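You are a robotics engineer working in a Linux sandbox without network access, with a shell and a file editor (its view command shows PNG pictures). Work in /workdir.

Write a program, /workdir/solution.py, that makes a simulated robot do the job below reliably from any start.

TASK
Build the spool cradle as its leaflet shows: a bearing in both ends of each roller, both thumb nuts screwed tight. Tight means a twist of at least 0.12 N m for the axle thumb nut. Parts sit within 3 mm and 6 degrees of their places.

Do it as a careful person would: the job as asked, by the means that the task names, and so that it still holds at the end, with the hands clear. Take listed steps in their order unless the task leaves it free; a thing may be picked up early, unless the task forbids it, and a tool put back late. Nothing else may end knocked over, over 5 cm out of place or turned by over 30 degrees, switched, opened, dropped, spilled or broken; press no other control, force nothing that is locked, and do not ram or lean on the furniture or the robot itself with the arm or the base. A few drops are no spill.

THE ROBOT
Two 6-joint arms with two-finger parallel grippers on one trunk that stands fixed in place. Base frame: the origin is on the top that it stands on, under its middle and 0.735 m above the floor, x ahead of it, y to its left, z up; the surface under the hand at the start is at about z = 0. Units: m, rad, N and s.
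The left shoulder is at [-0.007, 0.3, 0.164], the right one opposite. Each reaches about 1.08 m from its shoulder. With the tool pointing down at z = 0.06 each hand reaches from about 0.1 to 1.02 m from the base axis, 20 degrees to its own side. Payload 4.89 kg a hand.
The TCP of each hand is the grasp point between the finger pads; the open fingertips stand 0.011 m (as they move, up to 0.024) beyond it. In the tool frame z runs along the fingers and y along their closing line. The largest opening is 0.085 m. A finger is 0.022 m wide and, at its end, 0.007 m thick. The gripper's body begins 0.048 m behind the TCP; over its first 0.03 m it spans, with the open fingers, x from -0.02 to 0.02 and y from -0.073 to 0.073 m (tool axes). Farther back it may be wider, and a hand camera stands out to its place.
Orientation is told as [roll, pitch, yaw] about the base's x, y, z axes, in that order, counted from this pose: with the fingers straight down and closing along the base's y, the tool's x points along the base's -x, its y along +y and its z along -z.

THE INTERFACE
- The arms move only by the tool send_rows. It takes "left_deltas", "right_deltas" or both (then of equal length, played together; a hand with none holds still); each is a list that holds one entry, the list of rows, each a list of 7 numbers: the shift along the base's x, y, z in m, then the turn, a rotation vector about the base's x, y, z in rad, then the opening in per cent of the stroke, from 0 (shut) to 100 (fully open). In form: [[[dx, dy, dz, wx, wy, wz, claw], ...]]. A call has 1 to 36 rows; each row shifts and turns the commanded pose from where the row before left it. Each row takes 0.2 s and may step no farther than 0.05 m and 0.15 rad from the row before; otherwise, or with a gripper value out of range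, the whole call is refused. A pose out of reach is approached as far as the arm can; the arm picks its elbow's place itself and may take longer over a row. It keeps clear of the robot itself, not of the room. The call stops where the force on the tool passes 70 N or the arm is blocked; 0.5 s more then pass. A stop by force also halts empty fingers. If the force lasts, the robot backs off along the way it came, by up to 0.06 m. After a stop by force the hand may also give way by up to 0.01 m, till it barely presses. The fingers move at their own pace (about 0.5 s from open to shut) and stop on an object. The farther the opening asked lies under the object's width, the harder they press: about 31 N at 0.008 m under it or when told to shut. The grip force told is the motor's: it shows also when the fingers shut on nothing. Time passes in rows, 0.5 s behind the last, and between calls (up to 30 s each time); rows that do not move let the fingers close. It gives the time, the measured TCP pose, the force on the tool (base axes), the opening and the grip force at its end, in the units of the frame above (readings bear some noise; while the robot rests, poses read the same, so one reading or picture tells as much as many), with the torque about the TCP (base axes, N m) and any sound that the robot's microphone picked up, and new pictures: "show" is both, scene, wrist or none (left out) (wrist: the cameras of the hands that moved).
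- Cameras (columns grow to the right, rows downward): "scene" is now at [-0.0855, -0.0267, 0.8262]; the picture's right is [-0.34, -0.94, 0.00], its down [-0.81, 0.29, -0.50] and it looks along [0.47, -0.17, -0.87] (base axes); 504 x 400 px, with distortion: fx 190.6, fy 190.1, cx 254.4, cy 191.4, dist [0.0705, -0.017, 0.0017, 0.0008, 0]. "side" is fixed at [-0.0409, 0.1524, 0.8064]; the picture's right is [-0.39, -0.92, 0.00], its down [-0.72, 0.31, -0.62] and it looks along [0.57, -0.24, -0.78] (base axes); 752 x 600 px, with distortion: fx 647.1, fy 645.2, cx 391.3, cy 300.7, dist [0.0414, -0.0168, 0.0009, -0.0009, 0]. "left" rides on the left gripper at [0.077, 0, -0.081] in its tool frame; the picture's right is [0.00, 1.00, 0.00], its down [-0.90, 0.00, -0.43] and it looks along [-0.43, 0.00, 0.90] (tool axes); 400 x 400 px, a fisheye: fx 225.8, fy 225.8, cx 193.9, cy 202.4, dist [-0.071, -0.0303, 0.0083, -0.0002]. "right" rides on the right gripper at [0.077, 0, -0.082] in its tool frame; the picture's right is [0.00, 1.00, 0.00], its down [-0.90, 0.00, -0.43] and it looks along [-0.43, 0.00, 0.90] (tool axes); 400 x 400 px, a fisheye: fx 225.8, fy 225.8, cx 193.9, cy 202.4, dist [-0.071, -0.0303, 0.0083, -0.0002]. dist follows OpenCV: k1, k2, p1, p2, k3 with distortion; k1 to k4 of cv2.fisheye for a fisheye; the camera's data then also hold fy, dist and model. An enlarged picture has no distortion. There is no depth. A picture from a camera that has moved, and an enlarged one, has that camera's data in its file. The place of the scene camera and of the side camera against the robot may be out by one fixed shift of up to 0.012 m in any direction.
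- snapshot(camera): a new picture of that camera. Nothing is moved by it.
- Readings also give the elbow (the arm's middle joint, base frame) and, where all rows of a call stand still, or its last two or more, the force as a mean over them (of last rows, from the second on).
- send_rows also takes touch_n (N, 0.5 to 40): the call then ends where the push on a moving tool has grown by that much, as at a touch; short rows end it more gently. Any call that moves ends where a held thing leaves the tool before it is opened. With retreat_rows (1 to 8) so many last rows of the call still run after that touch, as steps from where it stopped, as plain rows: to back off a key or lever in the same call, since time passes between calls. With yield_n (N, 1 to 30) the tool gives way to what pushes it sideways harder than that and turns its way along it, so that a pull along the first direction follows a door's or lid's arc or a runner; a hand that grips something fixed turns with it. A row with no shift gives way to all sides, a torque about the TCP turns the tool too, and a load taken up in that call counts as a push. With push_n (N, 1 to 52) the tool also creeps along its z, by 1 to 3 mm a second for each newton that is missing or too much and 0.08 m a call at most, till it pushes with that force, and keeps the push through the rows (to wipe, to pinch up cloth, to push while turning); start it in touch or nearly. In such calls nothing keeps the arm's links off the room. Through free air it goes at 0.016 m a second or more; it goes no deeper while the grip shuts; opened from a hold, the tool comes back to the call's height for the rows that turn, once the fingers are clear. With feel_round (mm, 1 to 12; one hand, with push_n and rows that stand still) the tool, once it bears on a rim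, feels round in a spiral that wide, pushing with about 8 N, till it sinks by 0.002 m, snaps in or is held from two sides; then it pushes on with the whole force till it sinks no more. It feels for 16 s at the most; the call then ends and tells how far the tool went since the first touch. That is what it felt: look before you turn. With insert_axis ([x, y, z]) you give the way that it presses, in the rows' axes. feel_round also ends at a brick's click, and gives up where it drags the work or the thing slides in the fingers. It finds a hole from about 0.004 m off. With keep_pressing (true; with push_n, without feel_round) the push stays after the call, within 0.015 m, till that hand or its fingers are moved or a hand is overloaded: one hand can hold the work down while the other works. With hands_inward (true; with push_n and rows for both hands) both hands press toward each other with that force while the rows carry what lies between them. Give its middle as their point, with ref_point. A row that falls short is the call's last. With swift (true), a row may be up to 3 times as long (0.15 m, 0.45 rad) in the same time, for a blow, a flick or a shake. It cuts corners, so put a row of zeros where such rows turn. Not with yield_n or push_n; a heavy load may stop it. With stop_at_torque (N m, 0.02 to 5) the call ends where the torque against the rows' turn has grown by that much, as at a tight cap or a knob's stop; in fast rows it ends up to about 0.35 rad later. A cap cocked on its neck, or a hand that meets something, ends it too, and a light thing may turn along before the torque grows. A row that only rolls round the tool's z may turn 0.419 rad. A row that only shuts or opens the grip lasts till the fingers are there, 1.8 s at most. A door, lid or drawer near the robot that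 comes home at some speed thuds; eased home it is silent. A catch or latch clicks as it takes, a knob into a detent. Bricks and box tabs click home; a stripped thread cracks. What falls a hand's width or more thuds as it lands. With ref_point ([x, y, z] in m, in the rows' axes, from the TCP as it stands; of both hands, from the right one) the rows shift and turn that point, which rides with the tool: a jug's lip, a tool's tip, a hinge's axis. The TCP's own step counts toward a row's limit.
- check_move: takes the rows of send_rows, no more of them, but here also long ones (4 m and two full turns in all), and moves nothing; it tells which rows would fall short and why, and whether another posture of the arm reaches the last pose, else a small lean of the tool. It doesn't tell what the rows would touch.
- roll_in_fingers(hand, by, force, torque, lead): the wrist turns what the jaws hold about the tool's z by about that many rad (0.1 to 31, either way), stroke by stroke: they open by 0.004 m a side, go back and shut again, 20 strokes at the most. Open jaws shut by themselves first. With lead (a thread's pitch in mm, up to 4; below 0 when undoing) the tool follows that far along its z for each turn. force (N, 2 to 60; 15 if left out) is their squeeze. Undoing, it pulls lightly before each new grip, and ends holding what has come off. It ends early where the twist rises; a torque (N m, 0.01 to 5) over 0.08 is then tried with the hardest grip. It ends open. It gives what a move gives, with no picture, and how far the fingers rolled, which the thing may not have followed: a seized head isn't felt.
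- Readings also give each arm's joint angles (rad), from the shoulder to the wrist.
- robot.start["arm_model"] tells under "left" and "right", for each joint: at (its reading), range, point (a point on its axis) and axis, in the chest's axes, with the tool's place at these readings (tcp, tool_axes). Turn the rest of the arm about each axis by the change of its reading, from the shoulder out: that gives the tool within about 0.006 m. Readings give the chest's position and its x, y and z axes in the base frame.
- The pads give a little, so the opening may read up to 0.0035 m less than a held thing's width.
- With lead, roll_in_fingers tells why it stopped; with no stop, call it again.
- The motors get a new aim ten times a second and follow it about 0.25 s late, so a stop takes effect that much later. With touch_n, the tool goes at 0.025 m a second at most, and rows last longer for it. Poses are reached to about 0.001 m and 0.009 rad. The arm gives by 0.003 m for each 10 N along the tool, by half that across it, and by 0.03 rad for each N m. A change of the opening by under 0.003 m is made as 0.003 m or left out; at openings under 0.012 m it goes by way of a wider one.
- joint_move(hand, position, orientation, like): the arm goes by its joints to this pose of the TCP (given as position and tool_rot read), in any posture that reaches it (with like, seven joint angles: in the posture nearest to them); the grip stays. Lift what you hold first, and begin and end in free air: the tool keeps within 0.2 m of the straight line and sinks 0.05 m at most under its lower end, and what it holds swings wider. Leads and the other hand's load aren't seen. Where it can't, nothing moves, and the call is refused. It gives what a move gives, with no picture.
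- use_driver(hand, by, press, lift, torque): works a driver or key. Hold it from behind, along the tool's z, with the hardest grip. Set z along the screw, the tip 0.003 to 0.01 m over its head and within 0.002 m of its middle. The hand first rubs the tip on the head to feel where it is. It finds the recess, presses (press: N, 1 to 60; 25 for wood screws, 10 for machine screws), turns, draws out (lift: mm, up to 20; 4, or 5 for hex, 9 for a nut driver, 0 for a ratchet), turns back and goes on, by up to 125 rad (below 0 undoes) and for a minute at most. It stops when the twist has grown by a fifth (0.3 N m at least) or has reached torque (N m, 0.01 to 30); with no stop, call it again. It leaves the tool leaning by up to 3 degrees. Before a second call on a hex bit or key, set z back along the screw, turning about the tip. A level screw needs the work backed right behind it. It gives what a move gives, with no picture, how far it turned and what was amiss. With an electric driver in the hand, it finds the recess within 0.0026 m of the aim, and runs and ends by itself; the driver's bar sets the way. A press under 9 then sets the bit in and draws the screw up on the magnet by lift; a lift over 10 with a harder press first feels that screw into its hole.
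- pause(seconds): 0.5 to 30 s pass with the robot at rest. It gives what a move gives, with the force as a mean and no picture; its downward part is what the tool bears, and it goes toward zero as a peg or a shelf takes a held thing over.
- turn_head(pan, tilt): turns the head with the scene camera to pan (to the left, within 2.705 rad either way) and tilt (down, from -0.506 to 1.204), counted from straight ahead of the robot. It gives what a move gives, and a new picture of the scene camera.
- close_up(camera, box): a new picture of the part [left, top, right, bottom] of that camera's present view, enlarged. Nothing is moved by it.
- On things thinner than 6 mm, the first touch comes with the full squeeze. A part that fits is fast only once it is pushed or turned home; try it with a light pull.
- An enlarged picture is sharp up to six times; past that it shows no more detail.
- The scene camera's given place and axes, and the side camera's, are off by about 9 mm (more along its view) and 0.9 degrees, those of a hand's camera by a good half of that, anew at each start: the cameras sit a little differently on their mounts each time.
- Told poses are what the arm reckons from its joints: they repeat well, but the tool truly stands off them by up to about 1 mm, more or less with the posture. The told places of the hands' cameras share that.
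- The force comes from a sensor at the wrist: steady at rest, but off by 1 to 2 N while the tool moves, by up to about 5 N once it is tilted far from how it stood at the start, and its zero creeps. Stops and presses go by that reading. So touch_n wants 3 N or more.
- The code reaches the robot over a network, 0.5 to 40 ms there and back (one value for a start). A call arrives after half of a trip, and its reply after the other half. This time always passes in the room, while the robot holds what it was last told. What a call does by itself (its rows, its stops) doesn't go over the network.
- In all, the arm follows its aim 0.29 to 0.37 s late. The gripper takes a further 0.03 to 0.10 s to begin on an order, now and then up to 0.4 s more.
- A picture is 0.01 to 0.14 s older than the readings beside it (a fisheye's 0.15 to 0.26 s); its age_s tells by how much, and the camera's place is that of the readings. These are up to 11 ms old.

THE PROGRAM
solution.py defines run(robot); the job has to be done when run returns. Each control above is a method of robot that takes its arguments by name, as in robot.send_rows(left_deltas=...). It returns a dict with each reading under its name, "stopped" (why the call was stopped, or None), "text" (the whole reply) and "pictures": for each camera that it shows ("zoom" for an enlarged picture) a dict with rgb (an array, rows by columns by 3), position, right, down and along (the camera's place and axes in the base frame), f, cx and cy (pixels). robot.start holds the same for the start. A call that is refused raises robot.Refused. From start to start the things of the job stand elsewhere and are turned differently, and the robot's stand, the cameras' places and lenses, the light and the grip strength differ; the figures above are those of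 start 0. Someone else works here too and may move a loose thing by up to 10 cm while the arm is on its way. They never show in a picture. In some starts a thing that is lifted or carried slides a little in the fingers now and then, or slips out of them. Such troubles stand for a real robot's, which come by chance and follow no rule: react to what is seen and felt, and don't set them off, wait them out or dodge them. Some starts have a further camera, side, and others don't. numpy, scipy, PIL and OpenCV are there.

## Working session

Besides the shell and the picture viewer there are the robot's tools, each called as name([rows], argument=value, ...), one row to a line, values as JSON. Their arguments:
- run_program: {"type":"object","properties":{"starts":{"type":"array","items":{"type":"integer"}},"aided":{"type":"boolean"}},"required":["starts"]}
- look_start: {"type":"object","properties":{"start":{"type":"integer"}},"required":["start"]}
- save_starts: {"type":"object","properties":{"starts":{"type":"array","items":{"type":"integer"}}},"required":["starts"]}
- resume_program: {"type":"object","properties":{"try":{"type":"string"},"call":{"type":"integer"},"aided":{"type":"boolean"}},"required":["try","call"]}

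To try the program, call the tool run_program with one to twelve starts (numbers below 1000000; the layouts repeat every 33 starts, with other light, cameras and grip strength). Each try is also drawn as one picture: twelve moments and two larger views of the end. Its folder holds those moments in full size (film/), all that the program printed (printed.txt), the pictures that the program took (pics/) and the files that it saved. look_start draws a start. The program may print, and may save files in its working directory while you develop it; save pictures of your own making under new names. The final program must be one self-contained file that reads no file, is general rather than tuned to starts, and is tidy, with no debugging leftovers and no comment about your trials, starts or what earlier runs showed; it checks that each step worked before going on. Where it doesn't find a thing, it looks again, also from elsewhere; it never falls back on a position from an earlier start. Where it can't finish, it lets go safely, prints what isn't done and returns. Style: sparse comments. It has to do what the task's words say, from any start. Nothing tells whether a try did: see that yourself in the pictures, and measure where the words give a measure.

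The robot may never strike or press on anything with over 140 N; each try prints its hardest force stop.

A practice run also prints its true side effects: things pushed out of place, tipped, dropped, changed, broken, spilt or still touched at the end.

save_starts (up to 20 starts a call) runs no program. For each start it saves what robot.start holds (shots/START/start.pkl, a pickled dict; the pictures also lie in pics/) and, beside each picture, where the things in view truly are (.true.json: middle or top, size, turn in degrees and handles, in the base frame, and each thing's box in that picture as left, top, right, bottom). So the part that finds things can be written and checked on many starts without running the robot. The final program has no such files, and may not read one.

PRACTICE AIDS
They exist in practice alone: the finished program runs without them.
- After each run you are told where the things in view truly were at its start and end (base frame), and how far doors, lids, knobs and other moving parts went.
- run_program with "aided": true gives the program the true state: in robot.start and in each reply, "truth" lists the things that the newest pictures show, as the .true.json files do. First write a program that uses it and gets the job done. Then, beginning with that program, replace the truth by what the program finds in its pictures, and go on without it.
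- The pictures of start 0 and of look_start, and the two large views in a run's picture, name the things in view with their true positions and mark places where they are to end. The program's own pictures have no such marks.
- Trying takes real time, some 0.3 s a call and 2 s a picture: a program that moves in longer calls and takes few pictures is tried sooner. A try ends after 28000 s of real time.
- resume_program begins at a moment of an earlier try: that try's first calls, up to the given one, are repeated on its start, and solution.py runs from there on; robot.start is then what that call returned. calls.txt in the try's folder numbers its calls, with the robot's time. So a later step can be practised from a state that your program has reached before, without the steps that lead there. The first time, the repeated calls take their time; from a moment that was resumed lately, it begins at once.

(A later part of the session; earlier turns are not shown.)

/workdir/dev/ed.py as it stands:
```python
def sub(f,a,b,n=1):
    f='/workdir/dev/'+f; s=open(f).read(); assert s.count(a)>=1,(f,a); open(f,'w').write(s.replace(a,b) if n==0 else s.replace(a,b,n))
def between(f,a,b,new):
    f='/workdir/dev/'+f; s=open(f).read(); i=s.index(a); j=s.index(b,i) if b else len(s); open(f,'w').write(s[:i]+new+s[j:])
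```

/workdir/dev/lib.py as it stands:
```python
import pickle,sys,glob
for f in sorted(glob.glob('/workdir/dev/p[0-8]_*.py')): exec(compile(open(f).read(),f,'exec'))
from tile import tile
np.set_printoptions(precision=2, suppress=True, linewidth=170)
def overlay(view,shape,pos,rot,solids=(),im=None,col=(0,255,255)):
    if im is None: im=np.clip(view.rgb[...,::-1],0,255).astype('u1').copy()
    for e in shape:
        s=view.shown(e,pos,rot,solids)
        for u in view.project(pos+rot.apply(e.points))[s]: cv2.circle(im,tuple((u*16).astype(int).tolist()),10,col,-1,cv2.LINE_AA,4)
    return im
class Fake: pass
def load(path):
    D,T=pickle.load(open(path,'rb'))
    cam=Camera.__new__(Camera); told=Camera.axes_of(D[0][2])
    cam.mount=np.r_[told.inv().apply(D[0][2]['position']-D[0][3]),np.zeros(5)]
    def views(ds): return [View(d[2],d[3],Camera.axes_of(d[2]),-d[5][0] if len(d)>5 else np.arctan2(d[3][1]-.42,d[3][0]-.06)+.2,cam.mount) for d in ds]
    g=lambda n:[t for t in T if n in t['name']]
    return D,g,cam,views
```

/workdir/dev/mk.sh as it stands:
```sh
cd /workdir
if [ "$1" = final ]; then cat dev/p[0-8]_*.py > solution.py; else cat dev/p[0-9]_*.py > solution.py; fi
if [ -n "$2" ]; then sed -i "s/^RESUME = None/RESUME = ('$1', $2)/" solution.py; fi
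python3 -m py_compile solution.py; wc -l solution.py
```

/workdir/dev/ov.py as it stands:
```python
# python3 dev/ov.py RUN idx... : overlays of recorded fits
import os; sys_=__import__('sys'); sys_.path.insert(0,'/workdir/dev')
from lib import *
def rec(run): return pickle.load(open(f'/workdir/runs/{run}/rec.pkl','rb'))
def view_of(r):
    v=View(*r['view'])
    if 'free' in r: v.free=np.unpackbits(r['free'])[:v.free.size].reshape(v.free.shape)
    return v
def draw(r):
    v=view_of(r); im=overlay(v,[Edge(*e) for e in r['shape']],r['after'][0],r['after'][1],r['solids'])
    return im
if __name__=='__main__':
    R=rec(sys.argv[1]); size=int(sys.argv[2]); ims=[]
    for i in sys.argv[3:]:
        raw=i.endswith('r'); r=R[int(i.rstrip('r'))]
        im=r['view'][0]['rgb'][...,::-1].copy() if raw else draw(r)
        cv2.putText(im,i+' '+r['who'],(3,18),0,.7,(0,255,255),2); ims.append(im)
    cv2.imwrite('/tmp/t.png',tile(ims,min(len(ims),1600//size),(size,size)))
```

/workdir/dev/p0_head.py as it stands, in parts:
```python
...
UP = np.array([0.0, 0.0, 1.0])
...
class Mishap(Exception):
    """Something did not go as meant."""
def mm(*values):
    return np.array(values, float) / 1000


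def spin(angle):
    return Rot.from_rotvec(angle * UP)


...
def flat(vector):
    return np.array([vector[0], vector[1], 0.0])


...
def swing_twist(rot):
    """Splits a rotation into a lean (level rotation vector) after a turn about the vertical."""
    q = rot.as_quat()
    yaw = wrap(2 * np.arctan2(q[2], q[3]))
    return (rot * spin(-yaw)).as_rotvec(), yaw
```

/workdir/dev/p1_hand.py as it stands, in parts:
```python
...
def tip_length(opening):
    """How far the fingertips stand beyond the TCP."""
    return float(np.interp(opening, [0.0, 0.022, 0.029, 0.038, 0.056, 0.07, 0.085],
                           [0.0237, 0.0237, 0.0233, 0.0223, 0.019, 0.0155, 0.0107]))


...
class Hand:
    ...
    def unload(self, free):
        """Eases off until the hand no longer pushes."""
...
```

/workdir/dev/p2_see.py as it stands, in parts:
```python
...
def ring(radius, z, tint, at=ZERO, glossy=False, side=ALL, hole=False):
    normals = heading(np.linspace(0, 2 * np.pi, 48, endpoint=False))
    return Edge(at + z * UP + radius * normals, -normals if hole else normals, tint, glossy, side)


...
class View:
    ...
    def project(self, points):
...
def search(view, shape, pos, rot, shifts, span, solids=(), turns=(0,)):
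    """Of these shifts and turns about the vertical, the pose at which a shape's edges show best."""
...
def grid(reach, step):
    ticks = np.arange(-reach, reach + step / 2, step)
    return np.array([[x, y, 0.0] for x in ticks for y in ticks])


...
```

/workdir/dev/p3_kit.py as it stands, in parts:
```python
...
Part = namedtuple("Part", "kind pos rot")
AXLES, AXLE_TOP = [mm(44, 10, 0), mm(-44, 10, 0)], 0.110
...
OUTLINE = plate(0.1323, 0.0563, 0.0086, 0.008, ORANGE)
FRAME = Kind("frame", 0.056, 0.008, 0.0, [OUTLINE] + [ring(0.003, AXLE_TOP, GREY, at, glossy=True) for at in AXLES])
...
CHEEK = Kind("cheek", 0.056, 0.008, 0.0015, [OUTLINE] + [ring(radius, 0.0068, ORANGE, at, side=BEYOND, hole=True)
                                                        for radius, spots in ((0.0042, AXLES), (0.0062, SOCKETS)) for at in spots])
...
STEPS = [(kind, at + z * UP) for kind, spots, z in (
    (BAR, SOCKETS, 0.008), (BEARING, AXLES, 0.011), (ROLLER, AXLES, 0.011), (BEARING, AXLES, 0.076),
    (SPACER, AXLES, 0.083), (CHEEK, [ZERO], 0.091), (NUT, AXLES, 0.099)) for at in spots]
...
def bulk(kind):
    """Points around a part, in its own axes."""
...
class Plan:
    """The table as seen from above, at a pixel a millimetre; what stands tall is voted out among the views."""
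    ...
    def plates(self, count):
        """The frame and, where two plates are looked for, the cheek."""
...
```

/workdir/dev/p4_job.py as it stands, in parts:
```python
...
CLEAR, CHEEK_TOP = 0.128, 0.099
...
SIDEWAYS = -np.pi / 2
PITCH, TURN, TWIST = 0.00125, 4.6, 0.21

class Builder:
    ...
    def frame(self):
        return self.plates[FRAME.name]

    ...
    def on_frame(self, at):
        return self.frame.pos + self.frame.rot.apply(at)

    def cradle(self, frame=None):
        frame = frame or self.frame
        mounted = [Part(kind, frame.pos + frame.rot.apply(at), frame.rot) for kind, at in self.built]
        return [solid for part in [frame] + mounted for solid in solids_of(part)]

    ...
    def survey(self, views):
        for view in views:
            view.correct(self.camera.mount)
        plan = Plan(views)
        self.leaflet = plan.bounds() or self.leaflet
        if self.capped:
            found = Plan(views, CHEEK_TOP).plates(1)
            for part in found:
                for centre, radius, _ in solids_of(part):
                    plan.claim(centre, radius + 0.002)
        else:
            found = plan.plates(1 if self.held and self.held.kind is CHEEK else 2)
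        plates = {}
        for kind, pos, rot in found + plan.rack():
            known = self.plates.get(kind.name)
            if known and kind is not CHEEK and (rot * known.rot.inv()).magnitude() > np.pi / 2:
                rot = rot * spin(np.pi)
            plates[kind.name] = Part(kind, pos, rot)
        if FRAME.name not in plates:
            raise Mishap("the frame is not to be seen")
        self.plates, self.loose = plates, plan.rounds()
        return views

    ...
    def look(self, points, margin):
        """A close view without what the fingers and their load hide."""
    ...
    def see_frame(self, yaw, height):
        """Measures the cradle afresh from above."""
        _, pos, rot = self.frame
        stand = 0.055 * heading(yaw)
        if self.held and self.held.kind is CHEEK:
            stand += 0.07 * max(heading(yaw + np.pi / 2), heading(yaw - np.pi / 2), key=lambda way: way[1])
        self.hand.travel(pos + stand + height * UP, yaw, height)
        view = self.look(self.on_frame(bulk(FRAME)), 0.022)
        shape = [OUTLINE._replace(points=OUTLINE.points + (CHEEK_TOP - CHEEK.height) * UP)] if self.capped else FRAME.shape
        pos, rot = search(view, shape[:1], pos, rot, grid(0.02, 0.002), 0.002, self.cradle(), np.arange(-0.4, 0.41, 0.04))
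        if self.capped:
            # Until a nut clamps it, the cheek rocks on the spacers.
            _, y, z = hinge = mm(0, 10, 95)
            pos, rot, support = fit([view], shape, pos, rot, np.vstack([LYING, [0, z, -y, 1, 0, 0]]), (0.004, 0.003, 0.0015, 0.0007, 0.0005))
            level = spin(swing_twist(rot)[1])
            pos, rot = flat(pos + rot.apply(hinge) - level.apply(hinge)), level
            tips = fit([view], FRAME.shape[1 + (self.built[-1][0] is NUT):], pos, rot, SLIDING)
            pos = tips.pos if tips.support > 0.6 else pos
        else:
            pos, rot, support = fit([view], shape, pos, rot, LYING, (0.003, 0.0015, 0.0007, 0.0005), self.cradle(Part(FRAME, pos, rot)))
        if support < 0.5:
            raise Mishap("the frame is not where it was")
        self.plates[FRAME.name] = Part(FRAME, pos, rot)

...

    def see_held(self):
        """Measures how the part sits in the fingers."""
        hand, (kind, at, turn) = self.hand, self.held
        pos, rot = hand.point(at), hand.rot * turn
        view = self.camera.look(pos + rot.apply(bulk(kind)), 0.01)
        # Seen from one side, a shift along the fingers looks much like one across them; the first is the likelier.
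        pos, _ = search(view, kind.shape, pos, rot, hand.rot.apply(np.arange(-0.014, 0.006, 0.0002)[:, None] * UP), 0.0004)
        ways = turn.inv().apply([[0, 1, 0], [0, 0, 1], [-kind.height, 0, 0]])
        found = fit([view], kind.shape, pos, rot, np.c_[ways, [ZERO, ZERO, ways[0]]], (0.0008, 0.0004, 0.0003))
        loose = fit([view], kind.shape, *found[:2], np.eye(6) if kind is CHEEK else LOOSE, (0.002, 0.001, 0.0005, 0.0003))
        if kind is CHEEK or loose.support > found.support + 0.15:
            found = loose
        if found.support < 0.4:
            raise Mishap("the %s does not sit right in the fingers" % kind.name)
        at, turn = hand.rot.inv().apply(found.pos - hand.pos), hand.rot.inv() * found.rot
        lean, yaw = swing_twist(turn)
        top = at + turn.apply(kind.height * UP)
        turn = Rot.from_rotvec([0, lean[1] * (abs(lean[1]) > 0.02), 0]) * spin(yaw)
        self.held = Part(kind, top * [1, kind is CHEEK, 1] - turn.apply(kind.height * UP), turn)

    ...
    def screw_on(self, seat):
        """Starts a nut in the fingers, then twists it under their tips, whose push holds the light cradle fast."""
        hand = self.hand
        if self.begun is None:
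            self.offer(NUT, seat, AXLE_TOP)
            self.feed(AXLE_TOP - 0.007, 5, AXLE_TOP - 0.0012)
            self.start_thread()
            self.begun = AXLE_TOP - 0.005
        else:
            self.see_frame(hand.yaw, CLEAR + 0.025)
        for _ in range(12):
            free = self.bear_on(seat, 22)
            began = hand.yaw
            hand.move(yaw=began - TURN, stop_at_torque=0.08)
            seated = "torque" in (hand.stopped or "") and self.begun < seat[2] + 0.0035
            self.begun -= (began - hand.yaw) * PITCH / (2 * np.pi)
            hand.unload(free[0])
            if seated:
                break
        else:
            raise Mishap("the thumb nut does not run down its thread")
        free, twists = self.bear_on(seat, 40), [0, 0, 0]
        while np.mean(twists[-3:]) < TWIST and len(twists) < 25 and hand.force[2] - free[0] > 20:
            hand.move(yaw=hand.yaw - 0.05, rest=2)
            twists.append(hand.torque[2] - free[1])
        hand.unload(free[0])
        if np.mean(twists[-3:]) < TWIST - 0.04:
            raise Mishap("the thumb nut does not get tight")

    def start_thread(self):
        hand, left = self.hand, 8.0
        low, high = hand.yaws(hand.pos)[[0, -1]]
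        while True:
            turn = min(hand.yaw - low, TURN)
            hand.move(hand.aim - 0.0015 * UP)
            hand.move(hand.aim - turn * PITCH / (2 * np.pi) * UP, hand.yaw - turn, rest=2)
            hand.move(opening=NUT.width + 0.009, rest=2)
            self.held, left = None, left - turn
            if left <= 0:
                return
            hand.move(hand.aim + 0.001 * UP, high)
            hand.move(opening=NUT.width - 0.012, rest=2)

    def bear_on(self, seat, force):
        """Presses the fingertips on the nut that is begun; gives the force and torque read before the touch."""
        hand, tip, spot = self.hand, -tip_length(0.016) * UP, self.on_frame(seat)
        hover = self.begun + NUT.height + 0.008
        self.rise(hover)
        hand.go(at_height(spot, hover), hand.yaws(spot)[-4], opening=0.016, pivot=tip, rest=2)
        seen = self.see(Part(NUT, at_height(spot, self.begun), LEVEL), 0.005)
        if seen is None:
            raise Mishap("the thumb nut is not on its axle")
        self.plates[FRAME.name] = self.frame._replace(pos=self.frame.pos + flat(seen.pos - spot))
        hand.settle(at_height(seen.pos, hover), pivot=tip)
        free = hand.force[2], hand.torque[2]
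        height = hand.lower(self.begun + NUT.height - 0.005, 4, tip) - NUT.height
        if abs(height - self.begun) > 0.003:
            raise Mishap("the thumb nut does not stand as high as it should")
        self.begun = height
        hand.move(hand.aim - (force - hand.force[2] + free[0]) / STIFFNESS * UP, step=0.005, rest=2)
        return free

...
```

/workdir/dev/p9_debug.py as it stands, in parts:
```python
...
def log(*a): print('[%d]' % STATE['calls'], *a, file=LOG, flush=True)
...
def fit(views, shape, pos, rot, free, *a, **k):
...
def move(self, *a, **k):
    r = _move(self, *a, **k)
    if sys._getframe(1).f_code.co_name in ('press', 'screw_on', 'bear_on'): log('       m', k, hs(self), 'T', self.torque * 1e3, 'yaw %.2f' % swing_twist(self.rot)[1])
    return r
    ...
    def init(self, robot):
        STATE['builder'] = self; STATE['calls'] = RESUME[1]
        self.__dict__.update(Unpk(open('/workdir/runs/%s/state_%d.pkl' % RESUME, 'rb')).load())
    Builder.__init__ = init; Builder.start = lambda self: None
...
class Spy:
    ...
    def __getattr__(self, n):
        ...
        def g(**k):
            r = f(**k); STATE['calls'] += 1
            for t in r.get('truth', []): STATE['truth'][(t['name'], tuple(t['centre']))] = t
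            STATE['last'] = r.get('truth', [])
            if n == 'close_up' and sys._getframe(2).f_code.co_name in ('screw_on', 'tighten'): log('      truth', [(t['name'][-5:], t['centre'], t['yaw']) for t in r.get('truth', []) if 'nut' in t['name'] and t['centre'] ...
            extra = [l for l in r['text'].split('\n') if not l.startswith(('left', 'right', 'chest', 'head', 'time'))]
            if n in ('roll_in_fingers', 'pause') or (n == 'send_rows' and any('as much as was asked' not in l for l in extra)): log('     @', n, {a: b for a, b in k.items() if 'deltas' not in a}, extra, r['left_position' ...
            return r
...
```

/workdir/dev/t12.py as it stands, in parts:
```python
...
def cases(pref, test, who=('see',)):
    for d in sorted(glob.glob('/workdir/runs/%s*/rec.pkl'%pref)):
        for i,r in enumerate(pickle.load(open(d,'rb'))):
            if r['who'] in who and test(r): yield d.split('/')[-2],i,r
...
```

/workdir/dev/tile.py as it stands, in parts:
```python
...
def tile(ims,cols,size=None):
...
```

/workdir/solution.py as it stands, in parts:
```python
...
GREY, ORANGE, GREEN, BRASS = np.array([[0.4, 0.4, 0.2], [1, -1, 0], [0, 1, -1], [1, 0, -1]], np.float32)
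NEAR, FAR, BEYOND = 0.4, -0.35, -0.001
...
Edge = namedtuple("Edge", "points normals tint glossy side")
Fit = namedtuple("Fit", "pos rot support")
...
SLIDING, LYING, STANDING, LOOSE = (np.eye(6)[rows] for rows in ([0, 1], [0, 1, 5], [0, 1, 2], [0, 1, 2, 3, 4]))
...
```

```bash
cd /workdir; sed -n '/>> mount thumb nut/,/\[417\] !!/p' runs/026_start3/log.txt | grep -v 'roomiest\|settle' | sed 's/aim \[[^]]*\]//; s/open [0-9.]*//; s/  */ /g' | cut -c1-170 | head -90
```

```text
[301] >> mount thumb nut [44. 10. 99.]
[304] fit 55 see moved [-0.1 0.2 0. ] [0. 0. 0.] support 1.00 
[306] lower 0.0273 5 -> 0.0273 pos [414.2 -73.2 27.3] F [0.2 0.1 0.6] 
[307] fit 56 see moved [ 0.1 -0.2 0. ] [0. 0. 0.] support 1.00 
[312] fit 57 see_frame moved [ 3.8 10.3 -1.2] [ 6.3 -2.4 -0.2] support 0.78 
[312] fit 58 see_frame moved [-0.2 -0.1 0. ] [0. 0. 0.] support 0.73 
[312] see_frame -1.4840 0.1554 -> None (frame [ 481.4 -168.5 0. ] lean[0. 0.] yaw-20.8)
[314] fit 59 see_held moved [-0.3 -0.3 -0. ] [-1.3 -0.1 -0. ] support 1.00 ('hand [ 0.5 -0.3 -27.6] z 127.6', [([0.526, -0.174, 0.135], 0)])
[314] fit 60 see_held moved [-0.2 0.8 0.8] [ 0.8 0.4 -0. ] support 1.00 ('hand [ -0.4 -0.5 -26.9] z 128.3', [([0.526, -0.174, 0.135], 0)])
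[314] see_held -> None (thumb nut [ 0.5 -0. -27.6] lean[ 0. -1.3] yaw115.0) 
[318] lower 0.1030 5 [ 0.5 -0. -27.6] -> 0.1064 pos [ 525.6 -174.6 134. ] F [-0.3 0.6 0.8] stopped in row
[337] fit 61 see moved [0. 0.1 0. ] [0. 0. 0.] support 1.00 
[339] lower 0.1140 4 [ -0. -0. -23.7] -> 0.1188 pos [ 525.4 -174.7 142.5] F [0. 0.6 1.4] stopped in row
[340] m {'step': 0.005, 'rest': 2} pos [ 526.3 -175.3 142.2] F [-1.7 3.2 17.8] T [-110. 20. -20.] yaw 1.13
[341] m {'yaw': np.float64(-3.466340641307622), 'stop_at_torque': 0.08} pos [ 526.3 -176.2 141.1] F [-0.3 0.4 16. ] T [-160. 0. 20.] yaw 2.82
[346] fit 62 see moved [-0.2 0.1 0. ] [0. 0. 0.] support 1.00 
[348] lower 0.1129 4 [ -0. -0. -23.7] -> 0.1178 pos [ 525.9 -175.1 141.5] F [0.1 0.2 1. ] stopped in row
[349] m {'step': 0.005, 'rest': 2} pos [ 526.8 -175.6 141.2] F [-1.5 3. 17.2] T [-90. 40. -20.] yaw 1.13
[350] m {'yaw': np.float64(-3.467076002216106), 'stop_at_torque': 0.08} pos [ 527.1 -176. 140.5] F [-0.1 1. 15.1] T [-110. 0. 20.] yaw 2.81
[355] fit 63 see moved [0. 0.2 0. ] [0. 0. 0.] support 1.00 
[357] lower 0.1119 4 [ -0. -0. -23.7] -> 0.1169 pos [ 527.1 -177. 140.6] F [0.8 0.7 0.9] stopped in row
[358] m {'step': 0.005, 'rest': 2} pos [ 527.6 -177.4 140.2] F [ 0.1 2.8 17.5] T [-60. 70. -30.] yaw 1.14
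[359] m {'yaw': np.float64(-3.467036180982827), 'stop_at_torque': 0.08} pos [ 529.5 -177.3 139.6] F [ 5.4 -1. 15.7] T [-60. -90. 50.] yaw 2.82
[364] fit 64 see moved [0.1 0. 0. ] [0. 0. 0.] support 1.00 
[367] lower 0.1110 4 [ -0. -0. -23.7] -> 0.1159 pos [ 528. -178.9 139.6] F [0.4 0.4 0.8] stopped in row
[368] m {'step': 0.005, 'rest': 2} pos [ 528.5 -179.2 139.3] F [-0.6 2.9 18. ] T [-70. -20. -20.] yaw 1.13
[369] m {'yaw': np.float64(-3.4673114973410586), 'stop_at_torque': 0.08} pos [ 530.2 -179.5 138.5] F [ 3. -0.9 14.9] T [-200. 30. 20.] yaw 2.82
[374] fit 65 see moved [0.2 0.1 0. ] [0. 0. 0.] support 1.00 
[376] lower 0.1100 4 [ -0. -0. -23.7] -> 0.1152 pos [ 529.1 -179.8 138.9] F [-0.1 0.4 0.9] stopped in row
[377] m {'step': 0.005, 'rest': 2} pos [ 529.6 -180.3 138.6] F [-0.2 3. 17.6] T [-70. -10. -30.] yaw 1.13
[378] m {'yaw': np.float64(-3.467943866410339), 'stop_at_torque': 0.08} pos [ 529.7 -181. 137.4] F [-0.5 -0.4 14.7] T [-120. -80. 0.] yaw 2.82
[383] fit 66 see moved [ 0.1 -0.2 0. ] [0. 0. 0.] support 1.00 
[385] lower 0.1093 4 [ -0. -0. -23.7] -> 0.1141 pos [ 529.5 -181.5 137.8] F [-0.2 0.2 0.7] stopped in row
[386] m {'step': 0.005, 'rest': 2} pos [ 530. -181.9 137.5] F [-2.2 3.1 17. ] T [-20. 100. -20.] yaw 1.13
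[387] @ send_rows {'stop_at_torque': 0.08} ['stopped in row 28 (left hand): the torque grew by the amount asked; the commanded pose is now the measured one'] [0.5316, -0.
[387] m {'yaw': np.float64(-3.4691639084939254), 'stop_at_torque': 0.08} pos [ 531.6 -180.7 137.1] F [-0.5 -0.2 1.1] stopped in row T [-50. -70. -10.] yaw -2.19
[391] fit 67 see moved [0.2 0.2 0. ] [0. 0. 0.] support 1.00 
[393] lower 0.1084 4 [ -0. -0. -23.7] -> 0.1137 pos [ 532.2 -183.7 137.4] F [ 0.2 -0.3 1.3] stopped in row
[394] m {'step': 0.005, 'rest': 2} pos [ 532.7 -184. 137. ] F [-1.5 4.2 33.2] T [150. 480. -30.] yaw 1.13
[395] m {'yaw': np.float64(1.080735524697535), 'rest': 2} pos [ 532.7 -184.4 137. ] F [-2.1 4.5 33. ] T [ 60. 350. 130.] yaw 1.08
[396] m {'yaw': np.float64(1.0307208321352044), 'rest': 2} pos [ 532.7 -184.5 137. ] F [-1.7 1.6 32.7] T [ 40. 420. 120.] yaw 1.04
[397] m {'yaw': np.float64(0.9807060261327674), 'rest': 2} pos [ 532.5 -184.8 136.8] F [-2.6 2.2 32.4] T [ 0. 290. 180.] yaw 0.98
[398] m {'yaw': np.float64(0.9306910937091402), 'rest': 2} pos [ 532.4 -185. 136.8] F [-2.5 1. 33. ] T [150. 350. 190.] yaw 0.93
[399] m {'yaw': np.float64(0.8806760221992842), 'rest': 2} pos [ 532.2 -185.5 137. ] F [-2.2 0.5 32.5] T [ 30. 400. 200.] yaw 0.88
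[400] m {'yaw': np.float64(0.8306607992858754), 'rest': 2} pos [ 532.4 -185.9 136.9] F [-4.2 -1.5 33.1] T [ 20. 430. 200.] yaw 0.83
[401] m {'yaw': np.float64(0.780645413030101), 'rest': 2} pos [ 532.2 -185.9 136.9] F [-2.7 -1.2 32.9] T [ 40. 320. 190.] yaw 0.79
[402] m {'yaw': np.float64(0.7306298519015177), 'rest': 2} pos [ 532.5 -186.1 136.5] F [-4.1 -0.9 32.8] T [-10. 470. 200.] yaw 0.74
[403] m {'yaw': np.float64(0.680614104806883), 'rest': 2} pos [ 532.4 -186.1 136.5] F [-3.8 -0.6 33.2] T [-30. 460. 200.] yaw 0.68
[404] m {'yaw': np.float64(0.6305981611179043), 'rest': 2} pos [ 532.2 -185.9 136.4] F [-3.8 -2.7 32.8] T [-30. 430. 210.] yaw 0.63
[405] m {'yaw': np.float64(0.5805820106978217), 'rest': 2} pos [ 532.2 -186.2 136.4] F [-4.6 -1.1 32.5] T [ 40. 410. 190.] yaw 0.59
[406] m {'yaw': np.float64(0.5305656439267614), 'rest': 2} pos [ 532.1 -186. 136.3] F [-4.3 -1.1 32.5] T [ 90. 380. 190.] yaw 0.54
[407] m {'yaw': np.float64(0.48054905172580736), 'rest': 2} pos [ 532.1 -186. 136.3] F [-4.7 -0.6 32. ] T [ 70. 320. 190.] yaw 0.48
[408] m {'yaw': np.float64(0.43053222557971177), 'rest': 2} pos [ 532.4 -185.7 136.2] F [-4.8 -2.4 31.7] T [-30. 220. 170.] yaw 0.43
[409] m {'yaw': np.float64(0.3805151575582056), 'rest': 2} pos [ 532.8 -186. 136.2] F [-4.1 -0.8 32.3] T [-80. 150. 150.] yaw 0.38
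[410] m {'yaw': np.float64(0.330497840335845), 'rest': 2} pos [ 532.9 -186.1 136.1] F [-1.8 -0.5 31.4] T [-190. 120. 180.] yaw 0.33
[411] m {'yaw': np.float64(0.2804802672103484), 'rest': 2} pos [ 533.3 -186. 136.4] F [-2.7 -0.1 30.9] T [-150. 150. 180.] yaw 0.28
[412] m {'yaw': np.float64(0.23046243211937206), 'rest': 2} pos [ 533.4 -186. 136.4] F [-0.8 -0.5 30. ] T [-170. 20. 150.] yaw 0.23
[413] m {'yaw': np.float64(0.1804443296556964), 'rest': 2} pos [ 534.1 -186.3 136.5] F [ 1.1 -2.2 30.8] T [-220. -20. 140.] yaw 0.18
[414] m {'yaw': np.float64(0.13042595508076454), 'rest': 2} pos [ 534.2 -186. 136.5] F [-0.3 -3. 30.4] T [-240. -20. 120.] yaw 0.14
[415] m {'yaw': np.float64(0.08040730433655534), 'rest': 2} pos [ 534.5 -186.3 136.9] F [ 3.7 -2.9 30.9] T [-130. 190. 80.] yaw 0.08
[416] m {'yaw': np.float64(0.030388374055759712), 'rest': 2} pos [ 534.4 -186.2 136.9] F [ 2.8 -4.1 30.1] T [-350. 40. 180.] yaw 0.04
[417] @ send_rows {} ['stopped in row 5 (left hand): the held thing left the tool; the commanded pose is now the measured one'] [0.5318, -0.1835, 0.1372] [0.4, 0.0, 0.1] 
[417] !! the thumb nut does not get tight pos [ 531.8 -183.5 137.2] F [0.4 0. 0.1] stopped in row
[431] >> mount thumb nut [44. 10. 99.]
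[433] fit 69 see_frame moved [-1.9 4.1 -1.8] [ 3.3 -0.6 0.7] support 0.54 
[433] fit 70 see_frame moved [ 0. -1. 0.] [0. 0. 0.] support 0.11 
[433] see_frame -1.5710 0.1530 -> None (frame [ 407.2 -293.3 0. ] lean[0. 0.] yaw-8.4)
[436] fit 71 see moved [0. 0. 0.] [0. 0. 0.] support 0.00 
[436] !! the thumb nut is not on its axle pos [ 452.2 -290. 145.9] F [-0.2 0.1 0.3] 
[436] >> recover 2
[450] TRUTH frame[ 492 -161 55]/0 bearing[ 464 -126 80]/0 bearing[ 533 -180 80]/0 bearing[ 464 -126 15]/0 bearing[ 533 -180 15]/0 roller[ 464 -126 47]/0 spacer[ 464 -126 
[450] scan 72
[450] survey [6] -> [6] (frame [ 490. -160. 0.] lean[-0. -0.] yaw-39.0) (rack [640. -24. 0.] lean[0. 0.] yaw162.0)thumb nut[158. 7.] bearing[ 498. -295.] bearing[ 546. -1
[450] >> mount thumb nut [44. 10. 99.]
[452] fit 73 see_frame moved [ 2.9 4.7 -0.6] [ 2.7 -2. -1.4] support 0.95 
[452] fit 74 see_frame moved [0.2 0.5 0. ] [0. 0. 0.] support 0.74 
[452] see_frame -1.5710 0.1530 -> None (frame [ 491.6 -161.3 0. ] lean[0. 0.] yaw-38.1)
[455] fit 75 see moved [0. 0.2 0. ] [0. 0. 0.] support 1.00 
[458] lower 0.1087 4 [ -0. -0. -23.7] -> 0.1133 pos [ 532.7 -181.2 137. ] F [-0.2 0. 1.4] stopped in row
[459] m {'step': 0.005, 'rest': 2} pos [ 533.1 -181.4 136.9] F [-2.4 2.5 17.8] T [140. 70. 10.] yaw 1.13
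[460] @ send_rows {'stop_at_torque': 0.08} ['stopped in row 2 (left hand): the torque grew by the amount asked; the commanded pose is now the measured one'] [0.5328, -0.1
[460] m {'yaw': np.float64(-3.4670117933920857), 'stop_at_torque': 0.08} pos [ 532.8 -181.8 137.2] F [-0.1 -0.2 1.3] stopped in row T [-30. -40. 0.] yaw 1.10
[464] fit 76 see moved [0.2 0.1 0. ] [0. 0. 0.] support 1.00 
[466] lower 0.1083 4 [ -0. -0. -23.7] -> 0.1134 pos [ 533. -180.9 137.1] F [0.2 0.1 0.6] stopped in row
[467] m {'step': 0.005, 'rest': 2} pos [ 534. -181.4 136.9] F [-3.1 4.9 35.5] T [270. 270. 10.] yaw 1.13
[468] @ send_rows {} ['stopped in row 3 (left hand): the held thing left the tool; the commanded pose is now the measured one'] [0.5336, -0.1817, 0.1372] [0.3, 0.2, 2.2] 
[468] m {'yaw': np.float64(1.0829979999986667), 'rest': 2} pos [ 533.6 -181.7 137.2] F [0.3 0.2 2.2] stopped in row T [-70. -30. 0.] yaw 1.08
[469] !! the thumb nut does not get tight pos [ 533.5 -181.7 140.8] F [ 0.1 0. -0.6] 
[470] END frame[ 493 -161 55]/0 bearing[ 465 -127 80]/0 bearing[ 534 -181 80]/0 bearing[ 465 -127 15]/0 bearing[ 534 -181 15]/0 roller[ 465 -127 47]/0 spacer[ 465 -126 87
```

```bash
cd /workdir; cat > dev/tw.py <<'E'
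import re,sys
for run in sys.argv[1:]:
    row=[]
    for l in open('/workdir/runs/%s/log.txt'%run):
        m=re.search(r" m (\{.*?\}).*F \[(.*?)\] open (\S+).*T \[(.*?)\]",l)
        if m and 'touch_n' not in m[1]:
            F=float(m[2].split()[-1]); T=float(m[4].split()[-1])
            if 'yaw' in m[1] and 'stop_at' not in m[1]: row.append('%d'%T)
            elif 'stop_at' in m[1]: row.append('s%d%s'%(T,'!' if 'stopped' in l else ''))
            else: row.append('|%dN,%s,%d:'%(F,m[3],T))
        elif ('mount thumb' in l or '!!' in l or 'END' in l) and row: print(run,' '.join(row)); row=[]
        elif 'truth' in l and 'nut' in l: row.append('{'+l.split('truth')[1].strip()+'}')
E
python3 dev/tw.py 026_start0 026_start4; python3 dev/ov.py 026_start3 500 35 69 57
```

```text
026_start0 |20N,16.8,10: s0 |20N,16.8,0: s-10 |19N,16.3,0: s0 |19N,16.1,0: s0 |19N,16.1,-10: s10 |19N,16.1,-10: s-40! |36N,16.8,30: 180 190 190 190 250
026_start0 |18N,16.3,-30: s20 |18N,16.1,-20: s20 |18N,16.1,-30: s30 |18N,16.1,-30: s30 |18N,16.3,0: s20 |18N,16.3,-10: s0! |34N,16.8,-20: 150 190 200 210 210 280
026_start4 |17N,16.4,-10: s-10 |17N,16.1,-20: s40 |17N,16.1,10: s50 |18N,16.1,-10: s40 |17N,16.1,20: s50 |18N,16.1,0: s-40! |31N,16.4,0: 120 180 140 200 200 210
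026_start4 |18N,16.8,10: s10 |18N,16.8,20: s40 |18N,16.1,10: s20 |17N,16.4,0: s0! |18N,16.4,20: s20 |18N,16.4,0: s60 |16N,16.4,10: s10! |34N,16.8,40: 120 160 180 200 240 240Traceback (most recent call last):
  File "/workdir/dev/ov.py", line 16, in <module>
    im=r['view'][0]['rgb'][...,::-1].copy() if raw else draw(r)
                                                        ~~~~^^^
  File "/workdir/dev/ov.py", line 10, in draw
    v=view_of(r); im=overlay(v,[Edge(*e) for e in r['shape']],r['after'][0],r['after'][1],r['solids'])
                     ~~~~~~~^^^^^^^^^^^^^^^^^^^^^^^^^^^^^^^^^^^^^^^^^^^^^^^^^^^^^^^^^^^^^^^^^^^^^^^^^^
  File "/workdir/dev/lib.py", line 8, in overlay
    s=view.shown(e,pos,rot,solids)
  File "/workdir/dev/p2_see.py", line 82, in shown
    shown = self.within(self.project(points)) & (facing > edge.side[0]) & (facing < edge.side[1])
                                                          ~~~~~~~~~^^^
TypeError: 'float' object is not subscriptable
```

View /tmp/t.png

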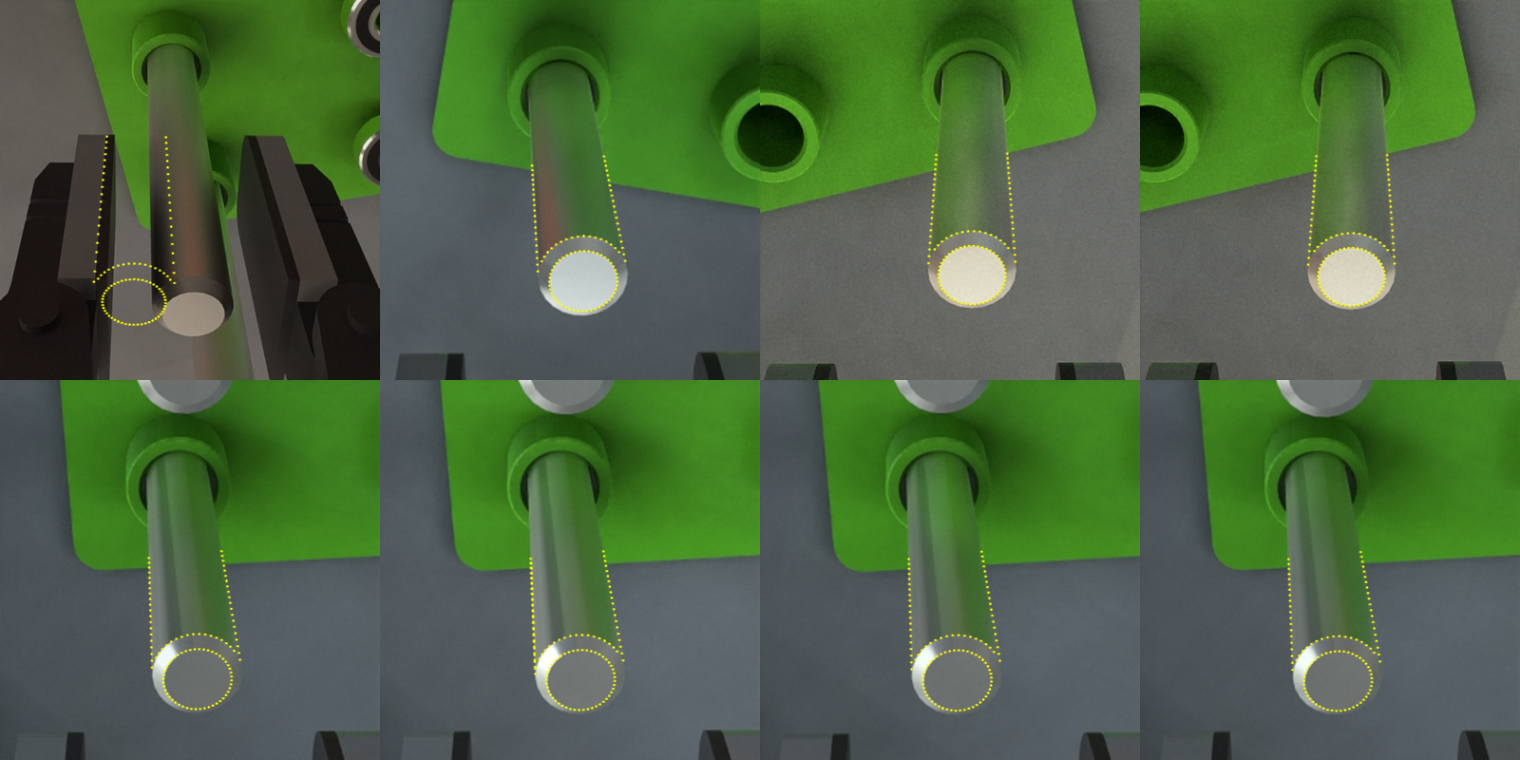

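```bash
cd /workdir; python3 - <<'E'
import sys; sys.path.insert(0,'/workdir/dev')
from ed import *
sub('ov.py',"[Edge(*e) for e in r['shape']]","shape_of(r)")
sub('ov.py',"def draw(r):","def shape_of(r): return [Edge(*e[:4],{0:ALL,0.4:NEAR,-0.35:FAR,-0.001:BEYOND}.get(e[4],e[4])) for e in r['shape']]\ndef draw(r):")
E
python3 dev/ov.py 026_start3 500 35 69 57
```

```text
(no output)
```

View /tmp/t.png

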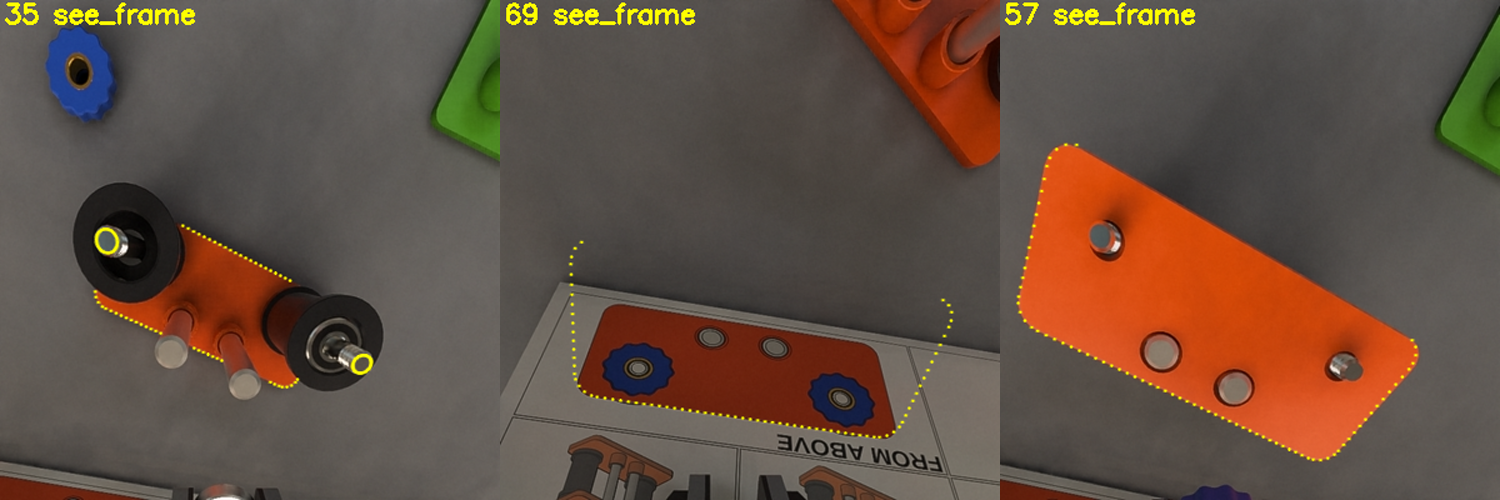

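```bash
cd /workdir; cat > dev/t14.py <<'E'
import sys; sys.path.insert(0,'/workdir/dev')
from t12 import *
rng=np.random.default_rng(0)
C=[c for p in ('025','026') for c in cases(p,lambda r: len(r['shape'])==3 and r['shape'][0][0][0,2]<0.02,('see_frame',))]
tip=[ring(0.003, AXLE_TOP, GREY, at, glossy=True) for at in AXLES]
res=[]
for run,i,r in C:
    v=view_of(r); row=[r['after'][2]]
    o=fit([v],[OUTLINE],*r['after'][:2],LYING,(0.001,0.0005),r['solids']); row+= [o.support]
    for t in tip:
        pos,_=search(v,[t],*r['after'][:2],grid(0.002,0.0002),0.0003)
        f=fit([v],[t],pos,r['after'][1],SLIDING,(0.0004,0.0003)); row+=[f.support,*(f.pos-r['after'][0])[:2]*1e3]
    res.append(row)
res=np.array(res); print(len(res)); o=np.argsort(res[:,0]); print(res[o[:12]]); print(np.percentile(abs(res),[5,50,95,100],axis=0))
ims=[]
for k in o[:4]:
    r=C[k][2]; v=view_of(r)
    for at in AXLES:
        u=v.project(r['after'][0]+r['after'][1].apply(at+AXLE_TOP*UP)); im=cv2.warpAffine(r['view'][0]['rgb'][...,::-1],np.array([[6,0,190-6*u[0]],[0,6,190-6*u[1]]]),(380,380),flags=cv2.INTER_CUBIC)
        for p in v.project(r['after'][0]+r['after'][1].apply(ring(0.003,AXLE_TOP,GREY,at).points[::3])): cv2.circle(im,tuple(((p-u)*6+190).astype(int).tolist()),1,(0,255,255),-1)
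        ims.append(im)
cv2.imwrite('/tmp/t.png',tile(ims,4,(300,300)))
E
python3 dev/t14.py
```

```text
49
[[ 0.46  1.    0.4   0.91 -0.22  0.38 -0.59 -0.06]
 [ 0.51  1.    0.33 -0.03 -0.42  0.56 -0.25  0.71]
 [ 0.52  0.98  0.42  1.28 -0.17  0.42  0.01 -0.86]
 [ 0.55  1.    0.38  0.39  0.21  0.42 -0.39  0.44]
 [ 0.55  1.    0.58  0.27  0.04  0.46 -0.6  -0.09]
 [ 0.56  1.    0.46  0.44 -0.25  0.48 -0.22 -0.06]
 [ 0.58  0.96  0.5   0.32 -0.3   0.5  -0.64 -0.42]
 [ 0.58  0.98  0.46  0.06 -0.14  0.48 -0.38  0.45]
 [ 0.59  1.    0.5  -0.18 -0.24  0.4  -0.54 -0.65]
 [ 0.59  1.    0.46  0.34 -0.33  0.54 -0.25 -0.12]
 [ 0.59  0.98  0.5   0.43 -0.28  0.52 -0.53 -0.36]
 [ 0.59  1.    0.62  0.22 -0.19  0.29 -0.33 -0.17]]
[[0.53 0.98 0.38 0.01 0.   0.38 0.02 0.02]
 [0.75 1.   0.58 0.18 0.17 0.48 0.53 0.31]
 [0.91 1.   0.97 1.7  1.23 0.82 1.6  1.48]
 [1.   1.   1.   1.82 1.32 1.   2.07 1.99]]
```

View /tmp/t.png

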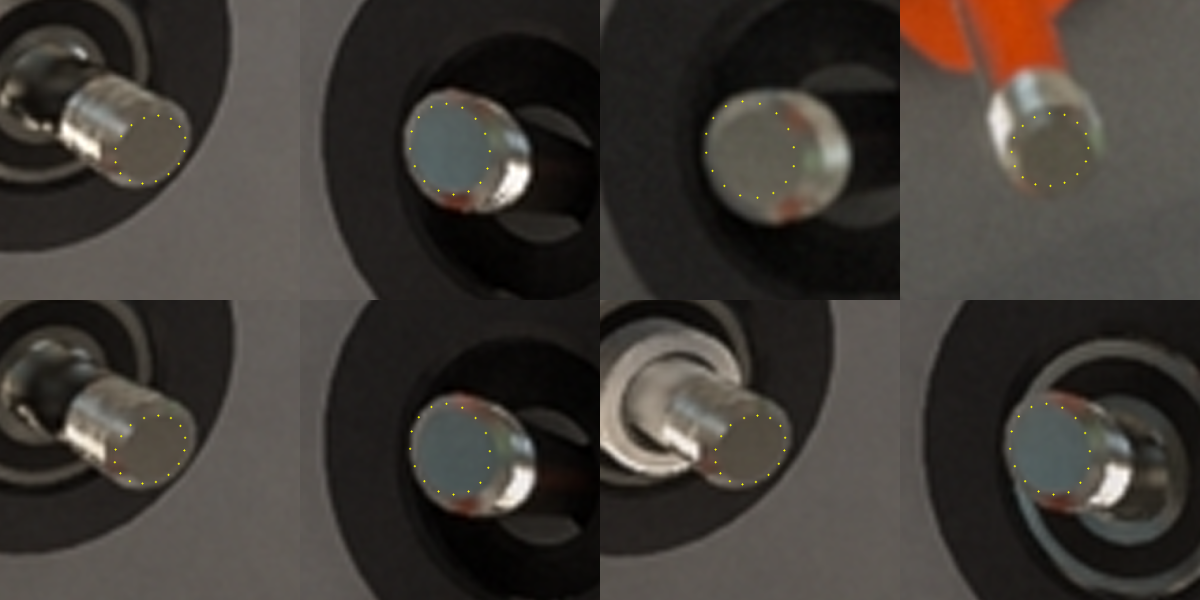

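```bash
cd /workdir; python3 - <<'E'
import sys; sys.path.insert(0,'/workdir/dev')
from ed import *
f='p4_job.py'
between(f,"        view = self.look(self.on_frame(bulk(FRAME)), 0.022)\n        shape","    def see_held(self)",'''        pos, rot, support = self.fit_frame(self.look(self.on_frame(bulk(FRAME)), 0.022))
        if support < 0.65:
            raise Mishap("the frame is not where it was")
        self.plates[FRAME.name] = Part(FRAME, pos, rot)

    def fit_frame(self, view):
        outline = OUTLINE._replace(points=OUTLINE.points + self.capped * (CHEEK_TOP - CHEEK.height) * UP)
        pos, rot = search(view, [outline], *self.frame[1:], grid(0.02, 0.002), 0.002, self.cradle(), np.arange(-0.4, 0.41, 0.04))
        if self.capped:
            # Until a nut clamps it, the cheek rocks on the spacers.
            _, y, z = hinge = mm(0, 10, 95)
            ways = np.vstack([LYING, [0, z, -y, 1, 0, 0]])
            pos, rot, support = fit([view], [outline], pos, rot, ways, (0.004, 0.003, 0.0015, 0.0007, 0.0005))
            level = spin(swing_twist(rot)[1])
            return Fit(flat(pos + rot.apply(hinge) - level.apply(hinge)), level, support)
        for shape, reaches in (([outline], (0.003, 0.002, 0.001)), (FRAME.shape, (0.001, 0.0007, 0.0005)), ([outline], (0.0005,))):
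            found = fit([view], shape, pos, rot, LYING, reaches, self.cradle(Part(FRAME, pos, rot)))
            if len(reaches) > 1:
                pos, rot, _ = found
        return Fit(pos, rot, found.support)

    def see(self, part, reach):
        """Measures a part that stands about where it is thought to."""
        kind, pos, rot = part
        view = self.look(pos + rot.apply(bulk(kind)), reach + 0.003)
        if kind is CHEEK:
            pos, rot = search(view, kind.shape, pos, rot, grid(reach, 0.0012), 0.0012)
            found = fit([view], kind.shape, pos, rot, LYING, (0.004, 0.002, 0.0007, 0.0005))
        else:
            pos, rot = search(view, kind.shape, pos, rot, grid(reach, 0.0005), 0.0004)
            found = fit([view], kind.shape, pos, rot, SLIDING, (0.0006, 0.0004, 0.0003))
        return Part(kind, found.pos, found.rot) if found.support > 0.5 else None

''')
sub(f,"""            found = Plan(views, CHEEK_TOP).plates(1)
""","""            upper = Plan(views, CHEEK_TOP)
            upper.open = plan.open.copy()
            found = upper.plates(1)
""")
between(f,"        free, twists = self.bear_on(seat, 40), [0, 0, 0]","    def start_thread",'''        if not any(self.tighten(seat) > TIGHT for _ in range(3)):
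            raise Mishap("the thumb nut does not get tight")

    def tighten(self, seat):
        """Twists a seated nut in small steps; gives the greatest twist that it has borne."""
        hand, twists, greatest = self.hand, [0, 0], 0
        free = self.bear_on(seat, 42, 0.020)
        while greatest < TIGHT + 0.07 and len(twists) < 13 and hand.move(yaw=hand.yaw - 0.05, rest=2):
            twists.append(hand.torque[2] - free[1])
            greatest = max(greatest, np.mean(twists[-3:]))
        hand.unload(free[0])
        return greatest

''')
sub(f,"PITCH, TURN, TWIST = 0.00125, 4.6, 0.21","PITCH, TURN, TIGHT = 0.00125, 4.6, 0.16")
sub(f,"def bear_on(self, seat, force):","def bear_on(self, seat, force, opening=0.016):")
sub(f,"-tip_length(0.016) * UP, self.on_frame(seat)","-tip_length(opening) * UP, self.on_frame(seat)")
sub(f,"opening=0.016, pivot=tip, rest=2)\n        seen","opening=opening, pivot=tip, rest=2)\n        seen")
f='p9_debug.py'
sub(f,"in ('press', 'screw_on', 'bear_on')","in ('press', 'screw_on', 'bear_on', 'tighten')")
between(f,"            if n == 'close_up' and","            extra =","""            if n == 'close_up' and STATE['builder'].capped: log('      truth nut', ' '.join('%s:%.0f' % (t['name'].split()[-1][0], t['yaw']) for t in r.get('truth', []) if 'nut' in t['name'] and t['centre'][2] > 0.05 or 'frame' in t['name'] or 'cheek' in t['name']))
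""")
sub(f,"        self.__dict__.update(Unpk","        self.begun = None; self.__dict__.update(Unpk")
E
cat > dev/t15.py <<'E'
import sys; sys.path.insert(0,'/workdir/dev')
from t12 import *
rng=np.random.default_rng(0)
res=[]
for p in sys.argv[1:]:
  for run,i,r in cases(p,lambda r: len(r['shape'])==3 and r['shape'][0][0][0,2]<0.02,('see_frame',)):
    b=Builder.__new__(Builder); n=len(r['solids'])-18; b.built=STEPS[:n]
    pos,rot=r['after'][:2]; b.plates={FRAME.name:Part(FRAME,pos+flat(rng.uniform(-.006,.006,2)),rot*spin(rng.uniform(-.1,.1)))}
    f=b.fit_frame(view_of(r)); res.append([n,f.support,*rot.inv().apply(f.pos-pos)[:2]*1e3,np.degrees(swing_twist(f.rot*rot.inv())[1])])
res=np.array(res); print(len(res),res[:,1].min()); print(res[np.argsort(-abs(res[:,2:4]).max(1))[:8]])
E
python3 dev/t15.py 025 026; sh dev/mk.sh 026_start3 301
```

```text
49 0.9811320754716981
[[ 5.    1.   -0.73  0.02 -0.07]
 [ 7.    1.    0.61  0.06  0.22]
 [ 7.    1.    0.08  0.01  0.05]
 [ 8.    1.   -0.03  0.01 -0.01]
 [ 6.    1.   -0.03  0.   -0.  ]
 [ 9.    0.98  0.02  0.02  0.03]
 [ 8.    1.   -0.02  0.01 -0.04]
 [ 7.    0.98 -0.01  0.02  0.  ]]
1193 solution.py
```

resume_program(try="026_start3", call=301, aided=true)

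```text
start 3: the program ran to its end; ended at 999 s after 213 calls; force stops 0; side effects: none; picture: runs/027_start3/film.png
truly, at the start (base frame, m): cradle frame middle [0.48, -0.164, 0.055], turned -20.0 degrees; sealed roller bearing middle [0.678, 0.017, 0.015], turned 164.0 degrees; sealed roller bearing middle [0.637, 0.029, 0.015], turned 164.0 degrees; sealed roller bearing middle [0.666, -0.023, 0.015], turned 164.0 degrees; sealed roller bearing middle [0.625, -0.012, 0.015], turned 164.0 degrees; flanged roller middle [0.274, 0.006, 0.036], turned 23.0 degrees; axle spacer middle [0.271, -0.099, 0.004], turned 144.0 degrees; brace bar middle [0.65, -0.077, 0.051], turned 164.0 degrees; flanged roller middle [0.291, -0.2, 0.036], turned -150.0 degrees; axle spacer middle [0.349, -0.114, 0.004], turned 60.0 degrees; brace bar middle [0.61, -0.065, 0.051], turned 164.0 degrees; cradle cheek middle [0.482, 0.008, 0.004], turned 1.0 degrees; axle thumb nut middle [0.415, -0.074, 0.007], turned 85.0 degrees; axle thumb nut middle [0.159, 0.006, 0.007], turned 30.0 degrees; spool cradle leaflet middle [0.498, -0.403, 0.133], turned 172.0 degrees; bearing rack middle [0.644, -0.024, 0.011], turned 164.0 degrees
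truly, at the end (base frame, m): cradle frame middle [0.493, -0.177, 0.055], turned -38.0 degrees; sealed roller bearing middle [0.465, -0.142, 0.079], turned 153.0 degrees; sealed roller bearing middle [0.534, -0.196, 0.08], turned 84.0 degrees; sealed roller bearing middle [0.465, -0.142, 0.015], turned 157.0 degrees; sealed roller bearing middle [0.534, -0.196, 0.015], turned 113.0 degrees; flanged roller middle [0.465, -0.142, 0.047], turned 22.0 degrees; axle spacer middle [0.464, -0.142, 0.087], turned 138.0 degrees; brace bar middle [0.472, -0.179, 0.054], turned -154.0 degrees; flanged roller middle [0.535, -0.195, 0.047], turned 138.0 degrees; axle spacer middle [0.535, -0.195, 0.087], turned -11.0 degrees; brace bar middle [0.496, -0.198, 0.054], turned -2.0 degrees; cradle cheek middle [0.493, -0.177, 0.095], turned -38.0 degrees; axle thumb nut middle [0.534, -0.195, 0.107], turned 97.0 degrees; axle thumb nut middle [0.465, -0.142, 0.107], turned 115.0 degrees; bearing rack middle [0.643, -0.024, 0.011], turned 164.0 degrees; spool cradle leaflet middle [0.498, -0.403, 0.133], turned 172.0 degrees
```

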